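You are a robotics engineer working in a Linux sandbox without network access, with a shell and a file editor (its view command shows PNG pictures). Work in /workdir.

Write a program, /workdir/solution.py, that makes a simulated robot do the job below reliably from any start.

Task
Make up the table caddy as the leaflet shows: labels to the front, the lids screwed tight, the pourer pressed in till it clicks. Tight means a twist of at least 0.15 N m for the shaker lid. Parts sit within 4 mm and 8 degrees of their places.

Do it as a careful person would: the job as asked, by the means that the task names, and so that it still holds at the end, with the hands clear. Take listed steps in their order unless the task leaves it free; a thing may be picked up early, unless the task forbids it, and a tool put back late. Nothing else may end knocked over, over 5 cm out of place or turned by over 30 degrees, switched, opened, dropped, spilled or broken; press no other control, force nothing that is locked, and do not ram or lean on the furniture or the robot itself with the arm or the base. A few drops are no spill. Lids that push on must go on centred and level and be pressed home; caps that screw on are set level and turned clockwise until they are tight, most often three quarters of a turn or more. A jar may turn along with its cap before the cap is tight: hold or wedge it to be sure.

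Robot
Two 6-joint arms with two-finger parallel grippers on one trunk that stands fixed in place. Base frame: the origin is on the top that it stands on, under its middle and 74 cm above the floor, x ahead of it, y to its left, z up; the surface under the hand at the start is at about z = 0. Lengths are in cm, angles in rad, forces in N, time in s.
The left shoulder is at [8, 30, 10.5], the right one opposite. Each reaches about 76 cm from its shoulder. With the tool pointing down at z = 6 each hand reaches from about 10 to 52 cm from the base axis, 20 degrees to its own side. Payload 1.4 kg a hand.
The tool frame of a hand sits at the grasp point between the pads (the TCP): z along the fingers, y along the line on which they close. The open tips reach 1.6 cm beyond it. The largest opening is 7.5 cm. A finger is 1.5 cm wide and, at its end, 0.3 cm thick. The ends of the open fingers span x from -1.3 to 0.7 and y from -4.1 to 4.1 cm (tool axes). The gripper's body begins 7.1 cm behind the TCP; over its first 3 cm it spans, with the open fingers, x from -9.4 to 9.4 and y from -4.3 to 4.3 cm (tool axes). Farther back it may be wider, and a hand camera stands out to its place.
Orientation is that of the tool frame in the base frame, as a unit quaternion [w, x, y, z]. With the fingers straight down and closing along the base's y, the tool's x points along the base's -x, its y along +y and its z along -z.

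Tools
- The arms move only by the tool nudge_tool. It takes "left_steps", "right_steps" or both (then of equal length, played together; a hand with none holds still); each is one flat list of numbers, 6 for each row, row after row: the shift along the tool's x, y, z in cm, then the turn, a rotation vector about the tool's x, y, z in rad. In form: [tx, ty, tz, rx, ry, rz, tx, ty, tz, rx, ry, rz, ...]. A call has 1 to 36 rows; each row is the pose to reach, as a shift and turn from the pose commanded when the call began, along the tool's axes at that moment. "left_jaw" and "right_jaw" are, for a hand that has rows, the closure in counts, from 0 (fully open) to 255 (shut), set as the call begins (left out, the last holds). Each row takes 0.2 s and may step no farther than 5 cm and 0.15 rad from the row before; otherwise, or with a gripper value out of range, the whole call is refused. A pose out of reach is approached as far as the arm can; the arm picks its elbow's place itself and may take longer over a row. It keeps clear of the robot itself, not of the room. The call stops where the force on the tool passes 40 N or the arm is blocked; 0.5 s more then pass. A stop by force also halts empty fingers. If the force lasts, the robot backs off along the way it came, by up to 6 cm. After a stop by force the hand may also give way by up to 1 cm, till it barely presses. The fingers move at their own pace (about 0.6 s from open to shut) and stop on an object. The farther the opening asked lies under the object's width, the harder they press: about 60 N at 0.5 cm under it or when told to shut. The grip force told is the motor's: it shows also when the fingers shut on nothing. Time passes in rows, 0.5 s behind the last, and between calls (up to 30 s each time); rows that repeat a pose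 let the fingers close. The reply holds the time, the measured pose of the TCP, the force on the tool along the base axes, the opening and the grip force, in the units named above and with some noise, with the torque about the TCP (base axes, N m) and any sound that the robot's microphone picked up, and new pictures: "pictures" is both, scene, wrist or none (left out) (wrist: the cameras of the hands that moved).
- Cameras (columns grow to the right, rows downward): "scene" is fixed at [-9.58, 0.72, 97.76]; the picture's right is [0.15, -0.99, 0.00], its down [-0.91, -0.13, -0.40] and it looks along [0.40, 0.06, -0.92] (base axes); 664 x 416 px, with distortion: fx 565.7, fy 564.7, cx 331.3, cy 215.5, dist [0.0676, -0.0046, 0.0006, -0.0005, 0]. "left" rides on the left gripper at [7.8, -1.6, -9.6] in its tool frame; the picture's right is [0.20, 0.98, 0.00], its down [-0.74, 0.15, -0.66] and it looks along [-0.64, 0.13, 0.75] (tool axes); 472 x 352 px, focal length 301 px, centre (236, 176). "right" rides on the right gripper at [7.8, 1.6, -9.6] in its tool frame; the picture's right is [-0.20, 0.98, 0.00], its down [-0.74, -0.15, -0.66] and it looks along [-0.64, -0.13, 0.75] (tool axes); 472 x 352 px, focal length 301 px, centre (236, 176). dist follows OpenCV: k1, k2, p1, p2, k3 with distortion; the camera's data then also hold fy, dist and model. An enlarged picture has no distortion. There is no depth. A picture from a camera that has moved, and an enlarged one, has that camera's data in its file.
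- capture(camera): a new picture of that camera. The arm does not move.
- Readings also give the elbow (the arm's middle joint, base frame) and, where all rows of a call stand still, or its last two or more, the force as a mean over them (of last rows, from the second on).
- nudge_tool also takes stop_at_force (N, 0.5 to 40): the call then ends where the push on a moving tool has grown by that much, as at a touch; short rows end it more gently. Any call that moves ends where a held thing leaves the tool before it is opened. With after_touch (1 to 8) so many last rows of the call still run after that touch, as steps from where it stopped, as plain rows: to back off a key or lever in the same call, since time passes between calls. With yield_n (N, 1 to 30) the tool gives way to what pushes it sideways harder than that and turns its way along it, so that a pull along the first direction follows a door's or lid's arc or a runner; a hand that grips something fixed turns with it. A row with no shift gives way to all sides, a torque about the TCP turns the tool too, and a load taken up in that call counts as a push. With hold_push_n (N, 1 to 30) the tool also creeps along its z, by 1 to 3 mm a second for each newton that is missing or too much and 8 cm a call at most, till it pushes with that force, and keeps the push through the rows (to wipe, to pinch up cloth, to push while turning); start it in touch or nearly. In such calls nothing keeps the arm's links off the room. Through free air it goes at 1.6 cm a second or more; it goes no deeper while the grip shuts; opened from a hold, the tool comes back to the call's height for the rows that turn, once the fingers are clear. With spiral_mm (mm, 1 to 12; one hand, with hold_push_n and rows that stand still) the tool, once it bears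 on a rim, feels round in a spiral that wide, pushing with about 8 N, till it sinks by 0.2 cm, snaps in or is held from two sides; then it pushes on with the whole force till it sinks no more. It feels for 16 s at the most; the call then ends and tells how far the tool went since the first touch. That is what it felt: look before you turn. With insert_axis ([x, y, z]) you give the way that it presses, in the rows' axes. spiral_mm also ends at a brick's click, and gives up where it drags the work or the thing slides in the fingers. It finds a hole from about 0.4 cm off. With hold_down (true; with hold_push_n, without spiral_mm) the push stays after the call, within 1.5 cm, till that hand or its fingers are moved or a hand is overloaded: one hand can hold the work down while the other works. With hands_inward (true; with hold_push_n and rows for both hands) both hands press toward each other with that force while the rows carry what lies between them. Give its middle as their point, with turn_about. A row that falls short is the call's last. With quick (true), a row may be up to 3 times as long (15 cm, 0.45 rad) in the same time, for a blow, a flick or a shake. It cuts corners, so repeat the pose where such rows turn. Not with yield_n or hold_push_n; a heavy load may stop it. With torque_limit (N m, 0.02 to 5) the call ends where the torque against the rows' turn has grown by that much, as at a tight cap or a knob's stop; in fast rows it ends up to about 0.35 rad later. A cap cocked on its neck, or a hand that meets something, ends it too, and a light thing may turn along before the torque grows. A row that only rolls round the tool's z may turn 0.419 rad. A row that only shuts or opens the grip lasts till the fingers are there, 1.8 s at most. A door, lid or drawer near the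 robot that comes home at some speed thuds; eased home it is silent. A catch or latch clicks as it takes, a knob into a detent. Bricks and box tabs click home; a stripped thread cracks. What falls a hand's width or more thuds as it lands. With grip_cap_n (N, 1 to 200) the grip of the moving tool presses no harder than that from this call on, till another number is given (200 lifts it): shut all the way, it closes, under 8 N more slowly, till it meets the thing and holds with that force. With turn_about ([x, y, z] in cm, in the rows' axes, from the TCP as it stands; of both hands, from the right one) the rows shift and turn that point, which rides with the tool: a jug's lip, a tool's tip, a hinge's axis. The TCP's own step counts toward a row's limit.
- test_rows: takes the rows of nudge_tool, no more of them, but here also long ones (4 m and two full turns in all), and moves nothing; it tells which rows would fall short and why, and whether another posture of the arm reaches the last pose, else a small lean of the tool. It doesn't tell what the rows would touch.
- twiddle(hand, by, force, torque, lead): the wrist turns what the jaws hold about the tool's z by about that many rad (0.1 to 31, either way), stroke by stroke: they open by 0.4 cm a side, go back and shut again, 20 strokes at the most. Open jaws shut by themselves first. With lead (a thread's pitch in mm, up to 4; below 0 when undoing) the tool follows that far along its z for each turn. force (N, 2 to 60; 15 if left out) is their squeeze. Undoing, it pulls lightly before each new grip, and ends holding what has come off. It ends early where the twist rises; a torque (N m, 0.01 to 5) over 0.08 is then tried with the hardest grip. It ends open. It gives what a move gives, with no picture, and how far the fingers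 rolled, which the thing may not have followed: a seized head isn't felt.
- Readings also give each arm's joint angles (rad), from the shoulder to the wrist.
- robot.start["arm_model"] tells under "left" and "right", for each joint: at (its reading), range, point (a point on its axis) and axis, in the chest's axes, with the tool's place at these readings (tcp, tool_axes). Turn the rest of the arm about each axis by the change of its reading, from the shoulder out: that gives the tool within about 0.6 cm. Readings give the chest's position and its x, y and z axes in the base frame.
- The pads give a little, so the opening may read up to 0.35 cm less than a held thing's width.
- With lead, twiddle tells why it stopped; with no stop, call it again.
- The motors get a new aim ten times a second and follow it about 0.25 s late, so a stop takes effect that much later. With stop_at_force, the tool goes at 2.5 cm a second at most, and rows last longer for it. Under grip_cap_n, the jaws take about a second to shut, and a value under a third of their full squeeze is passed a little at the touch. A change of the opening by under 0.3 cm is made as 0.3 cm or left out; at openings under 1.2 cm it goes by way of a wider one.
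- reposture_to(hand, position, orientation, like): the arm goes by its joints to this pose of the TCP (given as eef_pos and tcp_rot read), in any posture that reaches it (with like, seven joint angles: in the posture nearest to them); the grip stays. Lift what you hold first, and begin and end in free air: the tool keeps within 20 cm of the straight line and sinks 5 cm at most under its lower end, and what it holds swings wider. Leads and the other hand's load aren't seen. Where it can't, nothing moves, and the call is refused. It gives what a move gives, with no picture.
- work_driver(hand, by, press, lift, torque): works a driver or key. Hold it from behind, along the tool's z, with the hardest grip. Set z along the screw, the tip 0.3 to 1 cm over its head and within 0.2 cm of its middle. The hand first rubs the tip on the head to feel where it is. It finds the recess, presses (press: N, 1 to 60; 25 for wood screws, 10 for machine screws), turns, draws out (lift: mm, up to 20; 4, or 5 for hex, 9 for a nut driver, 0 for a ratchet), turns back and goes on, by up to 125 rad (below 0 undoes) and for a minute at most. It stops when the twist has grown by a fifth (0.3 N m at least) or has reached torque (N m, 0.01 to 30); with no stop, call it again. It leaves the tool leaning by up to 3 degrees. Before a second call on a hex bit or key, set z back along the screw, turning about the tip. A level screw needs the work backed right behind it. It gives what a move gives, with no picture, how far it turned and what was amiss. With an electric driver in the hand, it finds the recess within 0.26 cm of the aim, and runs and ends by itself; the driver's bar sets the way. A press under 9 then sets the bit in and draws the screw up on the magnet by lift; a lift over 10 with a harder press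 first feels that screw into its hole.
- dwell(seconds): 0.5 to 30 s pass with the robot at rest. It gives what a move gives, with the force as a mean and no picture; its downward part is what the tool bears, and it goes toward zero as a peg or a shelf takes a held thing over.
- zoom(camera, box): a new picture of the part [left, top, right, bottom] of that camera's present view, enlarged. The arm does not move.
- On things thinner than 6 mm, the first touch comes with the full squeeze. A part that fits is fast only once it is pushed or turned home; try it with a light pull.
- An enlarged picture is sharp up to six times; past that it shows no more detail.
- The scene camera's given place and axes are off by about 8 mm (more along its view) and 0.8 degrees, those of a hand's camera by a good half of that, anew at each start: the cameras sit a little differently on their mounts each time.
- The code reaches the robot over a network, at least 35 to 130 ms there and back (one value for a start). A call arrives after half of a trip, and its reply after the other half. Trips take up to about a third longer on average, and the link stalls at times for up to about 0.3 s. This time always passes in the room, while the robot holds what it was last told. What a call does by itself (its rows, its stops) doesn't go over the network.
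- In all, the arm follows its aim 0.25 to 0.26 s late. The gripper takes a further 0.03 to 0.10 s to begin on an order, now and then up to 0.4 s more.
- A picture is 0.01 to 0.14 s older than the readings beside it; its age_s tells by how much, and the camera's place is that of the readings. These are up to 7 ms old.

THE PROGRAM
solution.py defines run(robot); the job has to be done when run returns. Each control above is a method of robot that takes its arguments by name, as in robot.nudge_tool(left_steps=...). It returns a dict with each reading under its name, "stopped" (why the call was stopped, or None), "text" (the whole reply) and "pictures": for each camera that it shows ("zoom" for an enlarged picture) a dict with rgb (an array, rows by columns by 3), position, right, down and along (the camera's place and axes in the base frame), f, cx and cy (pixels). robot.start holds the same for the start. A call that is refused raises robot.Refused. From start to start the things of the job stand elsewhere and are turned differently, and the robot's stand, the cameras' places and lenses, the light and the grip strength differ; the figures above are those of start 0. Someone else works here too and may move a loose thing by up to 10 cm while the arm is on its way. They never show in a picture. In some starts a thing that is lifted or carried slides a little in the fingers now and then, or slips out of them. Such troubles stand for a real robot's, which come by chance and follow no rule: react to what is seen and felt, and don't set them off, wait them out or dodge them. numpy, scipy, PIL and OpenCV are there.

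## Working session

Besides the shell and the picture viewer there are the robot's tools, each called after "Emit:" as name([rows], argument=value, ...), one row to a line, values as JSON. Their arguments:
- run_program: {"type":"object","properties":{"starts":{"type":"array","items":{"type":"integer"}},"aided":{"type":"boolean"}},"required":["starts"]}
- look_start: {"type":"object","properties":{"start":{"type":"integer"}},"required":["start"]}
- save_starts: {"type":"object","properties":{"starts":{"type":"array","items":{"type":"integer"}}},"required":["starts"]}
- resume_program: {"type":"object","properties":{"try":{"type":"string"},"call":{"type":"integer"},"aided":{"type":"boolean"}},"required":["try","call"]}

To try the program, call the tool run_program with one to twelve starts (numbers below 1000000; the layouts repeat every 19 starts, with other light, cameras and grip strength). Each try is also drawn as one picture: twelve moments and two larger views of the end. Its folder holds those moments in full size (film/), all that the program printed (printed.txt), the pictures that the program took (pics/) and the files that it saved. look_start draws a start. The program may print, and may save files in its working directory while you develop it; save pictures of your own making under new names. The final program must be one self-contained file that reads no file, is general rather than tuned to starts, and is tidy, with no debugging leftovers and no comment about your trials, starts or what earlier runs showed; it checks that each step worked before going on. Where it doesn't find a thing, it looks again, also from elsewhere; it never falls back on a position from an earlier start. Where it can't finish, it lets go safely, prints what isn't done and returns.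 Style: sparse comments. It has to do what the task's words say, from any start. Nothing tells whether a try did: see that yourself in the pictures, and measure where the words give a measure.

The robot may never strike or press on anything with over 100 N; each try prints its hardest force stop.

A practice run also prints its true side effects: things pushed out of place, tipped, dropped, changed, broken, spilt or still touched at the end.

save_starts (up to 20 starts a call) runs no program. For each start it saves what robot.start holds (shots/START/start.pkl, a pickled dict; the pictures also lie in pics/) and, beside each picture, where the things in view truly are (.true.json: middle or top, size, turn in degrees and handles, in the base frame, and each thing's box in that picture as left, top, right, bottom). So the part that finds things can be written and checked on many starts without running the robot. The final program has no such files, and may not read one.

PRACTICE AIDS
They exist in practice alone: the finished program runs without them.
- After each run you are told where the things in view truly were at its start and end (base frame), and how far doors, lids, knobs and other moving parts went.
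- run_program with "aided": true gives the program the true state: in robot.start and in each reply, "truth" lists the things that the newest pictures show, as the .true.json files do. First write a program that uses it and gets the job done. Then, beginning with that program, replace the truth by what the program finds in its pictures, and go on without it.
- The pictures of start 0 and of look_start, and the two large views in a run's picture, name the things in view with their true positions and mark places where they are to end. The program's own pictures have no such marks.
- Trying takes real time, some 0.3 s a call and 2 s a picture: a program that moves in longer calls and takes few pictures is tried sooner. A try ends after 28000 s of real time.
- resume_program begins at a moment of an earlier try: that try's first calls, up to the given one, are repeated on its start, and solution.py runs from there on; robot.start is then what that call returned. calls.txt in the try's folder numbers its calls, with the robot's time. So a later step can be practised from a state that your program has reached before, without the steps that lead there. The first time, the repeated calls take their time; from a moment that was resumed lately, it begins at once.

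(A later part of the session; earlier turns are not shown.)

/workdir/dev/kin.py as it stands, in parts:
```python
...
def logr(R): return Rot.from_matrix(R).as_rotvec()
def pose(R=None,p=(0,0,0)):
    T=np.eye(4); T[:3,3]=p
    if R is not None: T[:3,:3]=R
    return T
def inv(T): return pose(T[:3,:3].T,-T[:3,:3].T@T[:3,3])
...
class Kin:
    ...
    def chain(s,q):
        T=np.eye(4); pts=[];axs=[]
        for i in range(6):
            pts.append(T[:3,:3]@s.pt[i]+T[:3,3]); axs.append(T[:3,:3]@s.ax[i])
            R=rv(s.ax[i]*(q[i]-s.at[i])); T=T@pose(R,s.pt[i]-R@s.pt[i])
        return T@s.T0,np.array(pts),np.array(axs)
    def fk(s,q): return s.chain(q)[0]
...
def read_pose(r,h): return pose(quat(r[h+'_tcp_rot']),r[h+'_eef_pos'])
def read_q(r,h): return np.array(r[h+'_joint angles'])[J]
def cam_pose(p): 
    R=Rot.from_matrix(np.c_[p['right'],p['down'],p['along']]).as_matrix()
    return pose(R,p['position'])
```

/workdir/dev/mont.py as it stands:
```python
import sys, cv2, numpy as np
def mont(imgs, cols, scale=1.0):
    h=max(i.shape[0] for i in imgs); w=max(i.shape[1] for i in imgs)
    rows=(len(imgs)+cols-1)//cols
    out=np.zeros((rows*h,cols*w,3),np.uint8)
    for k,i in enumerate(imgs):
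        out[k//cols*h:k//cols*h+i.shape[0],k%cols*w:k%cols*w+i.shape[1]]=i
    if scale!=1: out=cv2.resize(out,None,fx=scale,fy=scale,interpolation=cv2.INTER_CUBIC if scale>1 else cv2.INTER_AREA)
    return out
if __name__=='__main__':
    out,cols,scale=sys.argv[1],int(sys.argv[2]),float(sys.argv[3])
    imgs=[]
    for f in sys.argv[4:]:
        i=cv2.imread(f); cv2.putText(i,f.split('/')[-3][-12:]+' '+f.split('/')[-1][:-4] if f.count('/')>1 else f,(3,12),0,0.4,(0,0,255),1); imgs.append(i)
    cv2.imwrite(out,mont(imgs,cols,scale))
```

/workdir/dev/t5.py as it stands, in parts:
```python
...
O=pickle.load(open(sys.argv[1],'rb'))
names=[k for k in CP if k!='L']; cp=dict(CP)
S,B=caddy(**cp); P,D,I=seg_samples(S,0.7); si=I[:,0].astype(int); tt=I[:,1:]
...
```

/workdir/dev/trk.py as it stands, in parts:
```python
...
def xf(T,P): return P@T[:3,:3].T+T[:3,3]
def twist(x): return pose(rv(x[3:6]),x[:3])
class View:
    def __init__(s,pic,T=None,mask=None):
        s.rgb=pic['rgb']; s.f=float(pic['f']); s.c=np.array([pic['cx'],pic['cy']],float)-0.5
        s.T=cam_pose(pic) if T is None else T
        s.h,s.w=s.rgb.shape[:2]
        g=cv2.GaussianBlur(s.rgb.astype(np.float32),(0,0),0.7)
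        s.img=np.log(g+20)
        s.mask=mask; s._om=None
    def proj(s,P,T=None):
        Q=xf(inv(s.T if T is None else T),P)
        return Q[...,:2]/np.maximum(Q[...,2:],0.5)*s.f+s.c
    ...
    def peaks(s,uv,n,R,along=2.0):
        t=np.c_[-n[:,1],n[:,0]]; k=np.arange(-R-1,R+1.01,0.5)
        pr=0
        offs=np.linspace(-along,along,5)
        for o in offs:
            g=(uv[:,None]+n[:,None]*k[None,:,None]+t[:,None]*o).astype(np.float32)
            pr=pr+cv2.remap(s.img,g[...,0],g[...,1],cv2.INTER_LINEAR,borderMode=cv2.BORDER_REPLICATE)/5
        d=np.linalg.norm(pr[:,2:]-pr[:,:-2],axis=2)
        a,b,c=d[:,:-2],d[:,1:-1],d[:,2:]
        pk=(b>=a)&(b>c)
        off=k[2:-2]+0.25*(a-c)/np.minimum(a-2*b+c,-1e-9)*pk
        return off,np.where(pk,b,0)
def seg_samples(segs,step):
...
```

```bash
cd /workdir; python3 - <<'E'
import re
s=open('dev/trk.py').read()
s=s.replace("s.img=np.log(g+20)","s.lin=g; s.img=np.log(g+20)")
s=s.replace("pr=pr+cv2.remap(s.img,","pr=pr+cv2.remap(s.lin,")
s=s.replace("return off,np.where(pk,b,0)","return off,np.where(pk,b/(pr[:,2:-2].mean(2)+20),0)")
s=re.sub(r"CP=dict\(.*\)","CP=dict(h=3.0,xb=2.4,xp=-1.4,pw=2.43,ya=3.9,yb=11.7,hb=0.8,sy=1.08,sx=3.76,sw=0.29,lz1=0.9,lz2=2.6,lw=2.63,L=15.5,W=5,H=4.58)",s)
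open('dev/trk.py','w').write(s)
E
sed -i "s/if k!='L'/if k!='yb'/" dev/t5.py; python3 dev/t5.py v/cal1.pkl | tail -2
cat > dev/t6.py <<'E'
import sys; sys.path.insert(0,'dev')
from trk import *
import pickle
from scipy.optimize import least_squares
np.set_printoptions(precision=2,suppress=True,linewidth=180)
O=pickle.load(open(sys.argv[1],'rb'))
def grav(k,q):
    T,p,a=k.chain(q); coms=[p[1],(p[1]+p[2])/2,(p[2]+p[3])/2,p[4],p[5],xf(T,np.array([-3.,0,-10]))]; m=[0.2,1.47,1.0,0.47,0.4,0.9]
    return np.array([sum(np.cross(coms[j]-p[i],[0,0,-0.0981*m[j]])@a[i] for j in range(i,6)) for i in range(6)])
for run in sorted({o['run'] for o in O}):
  for h in ['left','right']:
    oo=[o for o in O if o['run']==run and o['h']==h]; k=Kin(oo[0]['st'],h)
    C=[inv(k.fk(o['q']))@o['T0'] for o in oo]; G=np.array([grav(k,o['q']) for o in oo])
    qq=np.array([o['q'] for o in oo]); sg=np.zeros_like(qq); sg[1:14]=np.sign(np.diff(qq[:14],axis=0))
    for j in range(6): 
        sg[14+2*j]=sg[13+2*j] if j else np.sign(qq[7]-qq[13]); sg[14+2*j,j]=-1; sg[15+2*j]=sg[14+2*j]; sg[15+2*j,j]=1
    for name,use in [('off',(0,0,0,0)),('off+base',(0,0,1,0)),('off+grav',(1,0,0,0)),('off+grav+bl',(1,1,0,0)),('all',(1,1,1,0)),('off+grav+bl+gain',(1,1,0,1))]:
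        def res(x,raw=False):
            r=[]
            for o,c,g,s in zip(oo,C,G,sg):
                Tm=twist(x[24:30]*use[2])@k.fk(o['q']+x[:6]+use[0]*x[12:18]*g+use[1]*x[18:24]*s+use[3]*x[30:36]*(o['q']-qq.mean(0)))@c@twist(x[6:12])
                E=inv(Tm@pose(None,(0,0,20)))@o['v'].T@pose(None,(0,0,20)); r.append(np.r_[E[:3,3],logr(E[:3,:3])*57.3])
            if raw: return np.array(r)
            return np.r_[(np.array(r)/[.05,.05,.05,.15,.15,.15]).ravel(),x/np.r_[[.05]*6,[.3]*3,[.01]*3,[.01]*6,[.01]*6,[.5]*3,[.02]*3,[.02]*6]]
        s=least_squares(res,np.zeros(36)); x=s.x
        print(run,h,name,'rms',res(x,True)[:14].std(0),'off',np.degrees(x[:6]),'cam',x[6:9],np.degrees(x[9:12]))
        if name=='all': print('     grav',np.degrees(x[12:18]),'bl',np.degrees(x[18:24]),'base',x[24:27],np.degrees(x[27:30]))
        if 'gain' in name: print('     gain',x[30:36]*100)
E
python3 dev/t6.py v/cal1r.pkl
```

```text
004_start0 left off rms [0.08 0.07 0.07 0.18 0.22 0.11] off [-0.28  0.37  1.03  0.05  0.25  3.79] cam [-0.02  0.21 -0.76] [-0.99  0.39  0.27]
004_start0 left off+base rms [0.06 0.04 0.03 0.07 0.15 0.11] off [-0.15  0.62 -0.34  1.23  0.3   4.68] cam [-0.15  0.25 -0.71] [-0.76  0.18  0.12]
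004_start0 left off+grav rms [0.07 0.07 0.06 0.13 0.23 0.11] off [-0.21  0.22  0.19  0.02  0.54  3.83] cam [-0.02  0.11 -0.66] [-0.92  0.2   0.05]
004_start0 left off+grav+bl rms [0.06 0.07 0.07 0.13 0.2  0.1 ] off [-0.18  0.23  0.3  -0.12  0.55  3.82] cam [-0.03  0.16 -0.69] [-0.93  0.2   0.03]
004_start0 left all rms [0.03 0.03 0.02 0.06 0.1  0.04] off [-0.17  0.66 -0.12  0.92  0.24  4.7 ] cam [-0.18  0.22 -0.54] [-0.66  0.13  0.07]
     grav [0.   0.03 0.01 0.2  0.93 0.01] bl [-0.12 -0.02 -0.   -0.01 -0.03  0.04] base [ 0.3   0.53 -0.62] [ 0.1  -0.98 -0.47]
004_start0 left off+grav+bl+gain rms [0.05 0.06 0.06 0.13 0.17 0.06] off [-0.1   0.02 -1.42 -0.85  0.86  3.94] cam [-0.08  0.28 -0.66] [-0.67  0.07 -0.03]
     gain [ 0.67  0.64 -0.66  1.59  0.78 -0.36]
004_start0 right off rms [0.14 0.11 0.1  0.23 0.25 0.18] off [-0.58  0.    1.24  0.07 -0.34 -2.51] cam [0.1  0.19 0.14] [ 0.73 -0.18 -0.31]
004_start0 right off+base rms [0.08 0.07 0.1  0.17 0.22 0.15] off [-0.95  0.01  1.21  0.53 -0.69 -1.9 ] cam [ 0.09  0.29 -0.06] [ 0.63 -0.11 -0.3 ]
004_start0 right off+grav rms [0.13 0.1  0.09 0.21 0.26 0.21] off [-0.67  0.05  0.01 -0.04 -0.42 -2.61] cam [0.11 0.16 0.16] [ 0.69 -0.22 -0.36]
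004_start0 right off+grav+bl rms [0.1  0.1  0.1  0.21 0.26 0.23] off [-0.65  0.12 -0.14 -0.13 -0.43 -2.6 ] cam [0.12 0.17 0.12] [ 0.7  -0.21 -0.37]
004_start0 right all rms [0.05 0.05 0.09 0.19 0.19 0.15] off [-1.24 -0.26  1.22  0.03 -0.83 -2.  ] cam [0.08 0.23 0.03] [ 0.79 -0.12 -0.28]
     grav [ 0.    0.09  0.1   0.26  0.61 -0.46] bl [-0.07  0.    0.01  0.01 -0.    0.01] base [ 0.37  0.04 -0.13] [ 0.1  -1.19  0.85]
004_start0 right off+grav+bl+gain rms [0.07 0.1  0.08 0.2  0.26 0.18] off [-0.57  0.05  0.21 -0.38 -0.39 -2.54] cam [0.12 0.2  0.09] [ 0.72 -0.22 -0.35]
     gain [ 0.12  0.64  1.66  2.08  0.24 -0.09]
004_start4 left off rms [0.26 0.17 0.25 0.53 0.12 0.23] off [ 1.21 -2.23  3.66 -4.21  0.3   1.23] cam [-0.53  0.89 -0.43] [ 0.26 -0.2   0.35]
004_start4 left off+base rms [0.07 0.05 0.06 0.16 0.14 0.1 ] off [ 1.56 -0.35 -0.14 -2.82  0.22  0.07] cam [-0.38  0.77  0.3 ] [ 0.81 -0.3   0.07]
004_start4 left off+grav rms [0.24 0.14 0.12 0.51 0.22 0.24] off [ 1.14 -3.64  5.71 -4.6   0.21  1.12] cam [-0.61  1.09 -0.35] [ 0.71 -0.03  0.52]
004_start4 left off+grav+bl rms [0.24 0.13 0.12 0.51 0.23 0.23] off [ 1.13 -3.68  5.77 -4.76  0.19  1.09] cam [-0.62  1.11 -0.38] [ 0.76 -0.03  0.54]
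004_start4 left all rms [0.04 0.04 0.05 0.16 0.11 0.11] off [ 1.52 -0.23 -1.5  -2.73  0.23  0.11] cam [-0.41  0.73  0.34] [ 0.91 -0.3   0.09]
     grav [-0.    0.02  0.22  0.01  0.54 -0.61] bl [-0.1   0.01 -0.02 -0.   -0.01  0.1 ] base [-0.57  0.03 -0.66] [-0.15 -0.41  1.35]
004_start4 left off+grav+bl+gain rms [0.11 0.1  0.12 0.48 0.42 0.2 ] off [ 1.23 -4.02  4.7  -4.24  0.41  1.13] cam [-0.67  0.99 -0.19] [ 0.93 -0.15  0.46]
     gain [ 2.89 -0.6   0.07  0.11  0.88 -0.09]
004_start4 right off rms [0.1  0.16 0.08 0.2  0.16 0.16] off [-0.89 -0.57  1.97 -0.22 -1.27  3.02] cam [-0.17 -0.13 -1.03] [ 0.16 -0.05  0.02]
004_start4 right off+base rms [0.07 0.04 0.06 0.11 0.15 0.12] off [-0.36 -0.04 -0.15  0.97 -1.34  3.73] cam [-0.02 -0.13 -0.91] [ 0.2  -0.12  0.07]
004_start4 right off+grav rms [0.09 0.12 0.08 0.19 0.18 0.09] off [-0.94 -1.07  2.12 -0.48 -1.28  2.96] cam [-0.11 -0.19 -0.91] [ 0.27 -0.1  -0.  ]
004_start4 right off+grav+bl rms [0.07 0.1  0.07 0.2  0.17 0.12] off [-0.92 -1.14  2.54 -0.85 -1.34  2.93] cam [-0.1  -0.13 -0.95] [ 0.25 -0.1  -0.  ]
004_start4 right all rms [0.05 0.02 0.04 0.08 0.13 0.05] off [-0.72 -0.07 -0.56  0.78 -1.53  3.66] cam [-0.02 -0.21 -0.78] [ 0.4  -0.14  0.01]
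     grav [-0.    0.06  0.16  0.08  1.29  0.31] bl [-0.11 -0.02 -0.02  0.   -0.01  0.08] base [ 0.29 -0.48 -0.45] [ 0.08 -0.79  0.4 ]
004_start4 right off+grav+bl+gain rms [0.06 0.07 0.04 0.27 0.17 0.09] off [-0.81 -1.64  1.51 -0.78 -1.22  3.01] cam [-0.08 -0.15 -0.86] [ 0.32 -0.08  0.04]
     gain [ 0.96 -2.02 -0.17  1.62  0.09 -0.06]Traceback (most recent call last):
  File "/workdir/dev/t5.py", line 15, in <module>
    v=o['v']; sc,m=refine(v,P,D,B,o['T'],(1,0.7,0.6)); o['m']=m; rms.append(m['rms'])
                   ~~~~~~^^^^^^^^^^^^^^^^^^^^^^^^^^^^
  File "/workdir/dev/trk.py", line 101, in refine
    off,st=v.peaks(uv,n,int(3*s)+1); st=st/(st+0.05)
           ~~~~~~~^^^^^^^^^^^^^^^^^
  File "/workdir/dev/trk.py", line 36, in peaks
    pr=pr+cv2.remap(s.lin,g[...,0],g[...,1],cv2.INTER_LINEAR,borderMode=cv2.BORDER_REPLICATE)/5
                    ^^^^^
AttributeError: 'View' object has no attribute 'lin'
```

```bash
cd /workdir
cat > dev/kin2.py <<'E'
import numpy as np, cv2
from kin import *
def rot(axis,a):
    a=np.asarray(a,float); R=np.zeros(a.shape+(3,3)); i,j,k=axis,(axis+1)%3,(axis+2)%3
    R[...,i,i]=1; R[...,j,j]=R[...,k,k]=np.cos(a); R[...,k,j]=np.sin(a); R[...,j,k]=-np.sin(a); return R
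AX=[2,1,1,1,0,2]; OFF=np.array([[0,0,0],[2,0,10.5],[0,0,26.4],[24.5,0,6],[0,0,-7.4],[0,0,0]],float); TCP=np.array([-4.4,0,-16.63]); R0=np.diag([-1.,1,-1])
ZERO=np.array([0,0,1,1,1,0])*np.pi/2
SG={'left':np.array([-1,1,1,1,1,1]),'right':np.array([1,1,1,1,-1,-1])}
BASE={'left':np.array([6,30,0.]),'right':np.array([6,-30,0.])}
def chain(h,u):
    u=np.asarray(u,float); R=np.broadcast_to(np.eye(3),u.shape[:-1]+(3,3)); p=np.broadcast_to(BASE[h],u.shape[:-1]+(3,)); ps=[];ax=[]
    for i in range(6):
        p=p+R@OFF[i]; ps.append(p); ax.append(R[...,AX[i]]); R=R@rot(AX[i],u[...,i])
    T=np.zeros(u.shape[:-1]+(4,4)); T[...,:3,:3]=R@R0; T[...,:3,3]=p+R@TCP; T[...,3,3]=1
    return T,np.stack(ps,-2),np.stack(ax,-2)
def fk(h,u): return chain(h,u)[0]
def ik(h,T):
    M=T[...,:3,:3]@R0; W=T[...,:3,3]-M@TCP-BASE[h]; psi=np.arctan2(W[...,1],W[...,0]); N=rot(2,-psi)@M
    a=-np.arcsin(np.clip(N[...,1,2],-1,1)); th=np.arctan2(N[...,0,2],N[...,2,2]); b=np.arctan2(N[...,1,0],N[...,1,1])
    r=np.hypot(W[...,0],W[...,1])+7.4*np.sin(th)-2; z=W[...,2]+7.4*np.cos(th)-10.5; L1=26.4;L2=np.hypot(24.5,6)
    with np.errstate(invalid='ignore'): e=np.arccos((r*r+z*z-L1*L1-L2*L2)/(2*L1*L2))
    u2=np.arctan2(r,z)-np.arctan2(L2*np.sin(e),L1+L2*np.cos(e)); u3=e-np.arctan2(24.5,6)
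    return np.stack([psi,u2,u3,th-u2-u3,a,b],-1)
LO=np.array([-2.5,-1.53,-1.25,-3.1,-1.53,-2.05]); HI=np.array([2.5,2.05,1.48,-0.04,1.53,2.05])
def read_u(r,h): return (read_q(r,h)-ZERO)*SG[h]
E
cat > dev/exp2_body.py <<'E'
import pickle
LOG=[]
def slim(r):
    o={k:v for k,v in r.items() if k!='pictures'}
    o['pictures']={c:dict(p) for c,p in r.get('pictures',{}).items()}
    return o
class Arm:
    def __init__(s,robot,h):
        s.robot=robot; s.h=h; s.q=read_u(robot.start,h); s.cmd=read_pose(robot.start,h); s.r=robot.start
    def rows(s,Ts,**kw):
        for i in range(0,len(Ts),36):
            ch=Ts[i:i+36]; rows=[]
            for T in ch:
                D=inv(s.cmd)@T; rows+=list(D[:3,3])+list(logr(D[:3,:3]))
            s.r=s.robot.nudge_tool(**{s.h+'_steps':[float(x) for x in rows]},**kw)
            s.cmd=ch[-1]
            LOG.append(('move',s.h,s.cmd,slim(s.r)))
            if s.r['stopped']: print('STOP',s.r['stopped'])
    def goq(s,q,**kw):
        n=2; q=np.array(q,float)
        while True:
            Ts=[fk(s.h,s.q+(q-s.q)*t) for t in np.linspace(0,1,n+1)]
            if all(np.linalg.norm(a[:3,3]-b[:3,3])<3 and np.linalg.norm(logr(a[:3,:3].T@b[:3,:3]))<0.13 for a,b in zip(Ts,Ts[1:])): break
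            n+=1
        s.rows(Ts[1:]+[Ts[-1]],**kw); s.q=q
    def shot(s,cam=None):
        r=s.robot.capture(camera=cam or s.h); LOG.append(('shot',s.h,s.cmd,slim(r),slim(s.r))); return r
    def zoom(s,cam,box,tag='zoom'):
        r=s.robot.zoom(camera=cam,box=[float(b) for b in box]); LOG.append((tag,s.h,s.cmd,slim(r),slim(s.r))); return r
E
cat > dev/exp2.py <<'E'
def run(robot):
    st=robot.start; LOG.append(('start',None,None,slim(st)))
    sc=st['pictures']['scene']; C=cam_pose(sc); rng=np.random.default_rng(0)
    arms={h:Arm(robot,h) for h in ['left','right']}
    for h,a in arms.items():
        q=a.q.copy(); q[1]-=0.35; q[2]-=0.05; a.goq(q)
        a.goq([0.6*np.sign(BASE[h][1]),-0.3,-0.2,-0.3,0,0])
    for h,a in arms.items():
        pk=a.q.copy()
        U=rng.uniform([-1.2,-0.8,-0.8,-2.2,-1.45,-2],[1.2,0.8,0.8,-0.1,1.45,2],(400000,6)); T=fk(h,U); p=T[:,:3,3]
        ok=(p[:,2]>28)&(p[:,2]<45)&(p[:,0]>18)&(p[:,0]<42)&(np.abs(p[:,1]-10)<22); U=U[ok];T=T[ok]; d=C[:3,3]-T[:,:3,3]; d/=np.linalg.norm(d,axis=1)[:,None]
        for ax,sg in ([(1,1),(1,-1),(0,-1),(0,1),(2,1)] if h=='left' else [(1,1),(1,-1)]):
            s=(T[:,:3,ax]*d).sum(1)*sg; i=s.argmax(); print(h,ax,sg,s[i]); a.goq(U[i])
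            Q=(inv(C)@T[i]@[0,0,-9,1])[:3]; uv=Q[:2]/Q[2]*sc['f']+[sc['cx'],sc['cy']]; w=15/Q[2]*sc['f']
            a.zoom('scene',[uv[0]-w,uv[1]-w,uv[0]+w,uv[1]+w])
        a.goq(pk)
    pickle.dump(LOG,open('log.pkl','wb'))
E
(cat dev/kin.py; sed 1,2d dev/kin2.py; cat dev/exp2_body.py dev/exp2.py) > solution.py
```

```text
(no output)
```

Emit:
run_program(starts=[14])

```text
start 14: the program crashed; ended at 47 s after 17 calls; force stops 0; side effects: none; picture: runs/005_start14/film.png
truly, at the start (base frame, cm): cheese shaker middle [48.2, 44.3, 4.9], turned 115.0 degrees; chilli shaker middle [40.1, 50.7, 4.9], turned 140.0 degrees; oregano shaker middle [43.1, -2.3, 4.9], turned -54.0 degrees; oil cruet middle [40.7, -17.8, 7.1], turned -68.0 degrees; table number sign middle [36.2, -10.0, 8.4], turned -90.0 degrees; shaker lid middle [30.7, 41.8, 1.7], turned -90.0 degrees; shaker lid middle [30.7, 50.2, 1.7], turned -90.0 degrees; shaker lid middle [28.7, -5.5, 1.7], turned -90.0 degrees; oil pourer middle [29.2, -14.5, 4.1], turned -90.0 degrees; napkin middle [36.2, -37.1, 1.6], its own corners [[40.2, -40.3, 0.1], [35.0, -46.2, 1.6], [25.8, -34.1, 0.1], [46.0, -24.5, 0.1]], 34% lying open; sign rest middle [36.2, -10.0, 2.6], turned -90.0 degrees; grey parts board middle [36.7, -10.0, 1.1], turned -90.0 degrees; white parts board middle [36.7, 46.0, 0.4], turned -90.0 degrees; table caddy middle [37.7, 18.0, 2.5], turned -90.0 degrees
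truly, at the end (base frame, cm): cheese shaker middle [48.2, 44.3, 4.9], turned 115.0 degrees; chilli shaker middle [40.1, 50.7, 4.9], turned 140.0 degrees; oregano shaker middle [43.1, -2.3, 4.9], turned -54.0 degrees; oil cruet middle [40.7, -17.8, 7.1], turned -68.0 degrees; table number sign middle [36.2, -10.0, 8.4], turned -90.0 degrees; shaker lid middle [30.7, 41.8, 1.7], turned -90.0 degrees; shaker lid middle [30.7, 50.2, 1.7], turned -90.0 degrees; shaker lid middle [28.7, -5.5, 1.7], turned -90.0 degrees; oil pourer middle [29.2, -14.5, 4.1], turned -90.0 degrees; sign rest middle [36.2, -10.0, 2.6], turned -90.0 degrees; grey parts board middle [36.7, -10.0, 1.1], turned -90.0 degrees; white parts board middle [36.7, 46.0, 0.4], turned -90.0 degrees; table caddy middle [37.7, 18.0, 2.5], turned -90.0 degrees; napkin middle [36.2, -37.1, 1.6], its own corners [[40.2, -40.3, 0.1], [35.0, -46.2, 1.6], [25.8, -34.1, 0.1], [46.0, -24.5, 0.1]], 34% lying open
left 1 1 0.9997911268834283
left 1 -1 0.9999050504309341
left 0 -1 0.9998679858553017
left 0 1 0.9969661956081086
left 2 1 0.2389773105890346
right 1 1 0.9998931493890276
Traceback (most recent call last):
  File "solution.py", line 110, in run
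    a.zoom('scene',[uv[0]-w,uv[1]-w,uv[0]+w,uv[1]+w])
    ~~~~~~^^^^^^^^^^^^^^^^^^^^^^^^^^^^^^^^^^^^^^^^^^^
  File "solution.py", line 95, in zoom
    r=s.robot.zoom(camera=cam,box=[float(b) for b in box]); LOG.append((tag,s.h,s.cmd,slim(r),slim(s.r))); return r
Refused: 666.4887406883612 is not a number from 0 to 664
```

```bash
cd /workdir; ls runs/005_start14/pics/*zoom.png; python3 dev/mont.py v/a.png 2 1.4 $(ls runs/005_start14/pics/*zoom.png | head -4); cat runs/005_start14/pics/*zoom.json | head -c 1500
```

```text
runs/005_start14/pics/008_zoom.png
runs/005_start14/pics/011_zoom.png
runs/005_start14/pics/013_zoom.png
runs/005_start14/pics/016_zoom.png
runs/005_start14/pics/019_zoom.png
{"position": [-3.81, 10.77, 101.93], "right": [0.1562, -0.9877, 0.0], "down": [-0.8983, -0.1421, -0.4157], "along": [0.4106, 0.0649, -0.9095], "f": 909.8, "cx": 340.4, "cy": 227.1, "age_s": 0.044}{"position": [-3.81, 10.77, 101.93], "right": [0.1562, -0.9877, 0.0], "down": [-0.8983, -0.1421, -0.4157], "along": [0.4106, 0.0649, -0.9095], "f": 978.1, "cx": 74.0, "cy": 269.4, "age_s": 0.046}{"position": [-3.81, 10.77, 101.93], "right": [0.1562, -0.9877, 0.0], "down": [-0.8983, -0.1421, -0.4157], "along": [0.4106, 0.0649, -0.9095], "f": 1028.3, "cx": 269.8, "cy": 189.9, "age_s": 0.027}{"position": [-3.81, 10.77, 101.93], "right": [0.1562, -0.9877, 0.0], "down": [-0.8983, -0.1421, -0.4157], "along": [0.4106, 0.0649, -0.9095], "f": 1103.7, "cx": 116.8, "cy": 282.3, "age_s": 0.033}{"position": [-3.81, 10.77, 101.93], "right": [0.1562, -0.9877, 0.0], "down": [-0.8983, -0.1421, -0.4157], "along": [0.4106, 0.0649, -0.9095], "f": 929.8, "cx": 297.1, "cy": 165.8, "age_s": 0.035}
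```

View /workdir/v/a.png

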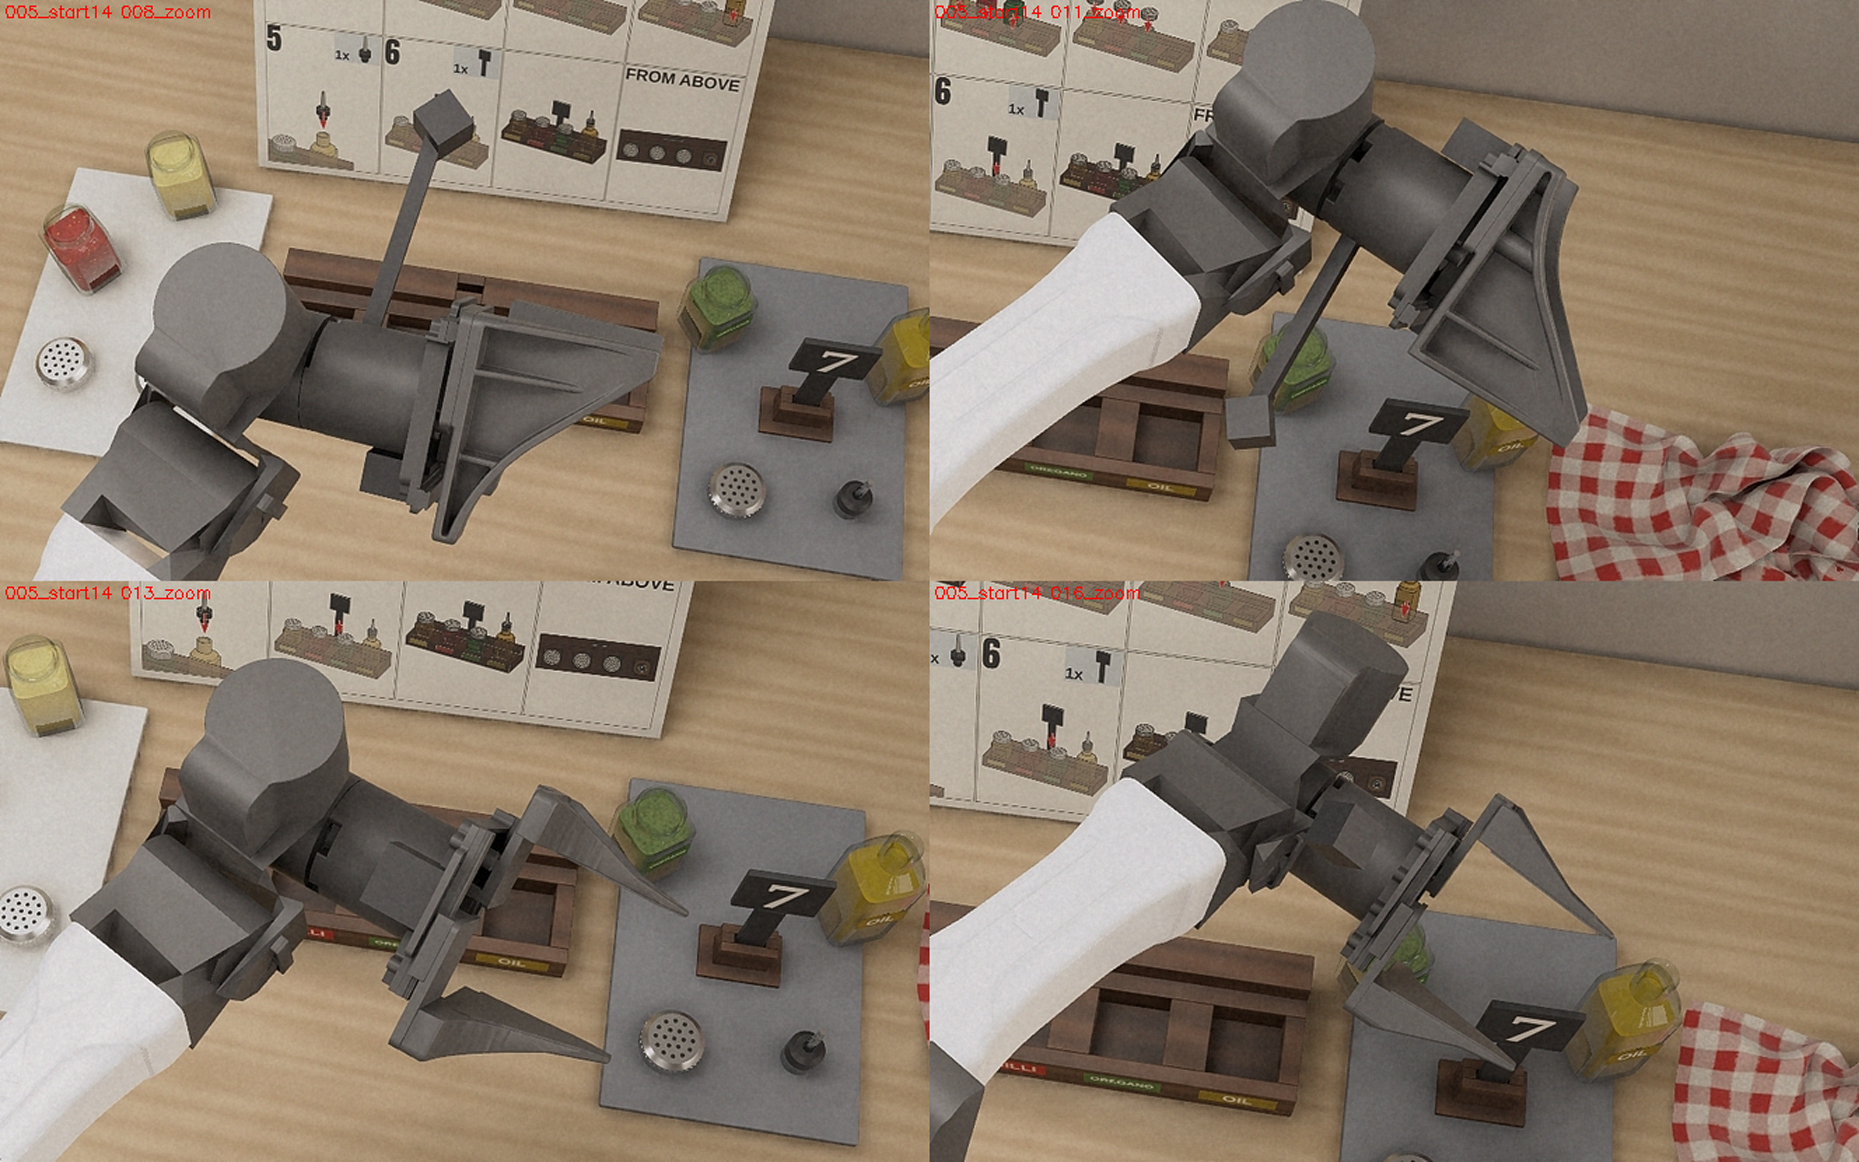

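```bash
cd /workdir; cat > dev/t7.py <<'E'
import sys; sys.path.insert(0,'dev')
from trk import *; from kin2 import *; from mont import mont
import pickle,json,glob
st=pickle.load(open('shots/14/start.pkl','rb')); sc=st['pictures']['scene']; C=cam_pose(sc); rng=np.random.default_rng(0); h='left'
U=rng.uniform([-1.2,-0.8,-0.8,-2.2,-1.45,-2],[1.2,0.8,0.8,-0.1,1.45,2],(400000,6)); T=fk(h,U); p=T[:,:3,3]
ok=(p[:,2]>28)&(p[:,2]<45)&(p[:,0]>18)&(p[:,0]<42)&(np.abs(p[:,1]-10)<22); U=U[ok];T=T[ok]; d=C[:3,3]-T[:,:3,3]; d/=np.linalg.norm(d,axis=1)[:,None]
fs=sorted(glob.glob('runs/005_start14/pics/*zoom.png')); ims=[]
for (ax,sg),f,lev in zip([(1,1),(1,-1),(0,-1),(0,1)],fs,[4.5,-4.5,-3,0]):
    s=(T[:,:3,ax]*d).sum(1)*sg; i=s.argmax(); pic=json.load(open(f[:-3]+'json')); pic['rgb']=cv2.imread(f); v=View(pic)
    S=28; z,o=np.meshgrid(np.arange(-22*S,4*S)/S,np.arange(-12*S,12*S)/S); P=np.zeros(z.shape+(3,)); P[...,2]=z; P[...,ax]=lev; P[...,1-ax]=o
    uv=v.proj(xf(T[i],P)).astype(np.float32); im=cv2.remap(pic['rgb'],uv[...,0],uv[...,1],cv2.INTER_CUBIC); im=(255*(im/255)**0.65).astype(np.uint8)
    g=im.copy()
    for k in range(-22,4): cv2.line(g,((k+22)*S,0),((k+22)*S,9999),(0,255,255) if k%5 else (0,0,255)); cv2.putText(im,str(k),((k+22)*S,10),0,.35,(0,0,0))
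    for k in range(-12,12): cv2.line(g,(0,(k+12)*S),(9999,(k+12)*S),(0,255,255) if k%5 else (0,0,255)); cv2.putText(im,str(k),(0,(k+12)*S),0,.35,(0,0,0))
    ims.append(cv2.addWeighted(im,.7,g,.3,0))
cv2.imwrite('v/a.png',mont(ims,2))
E
python3 dev/t7.py
```

```text
(no output)
```

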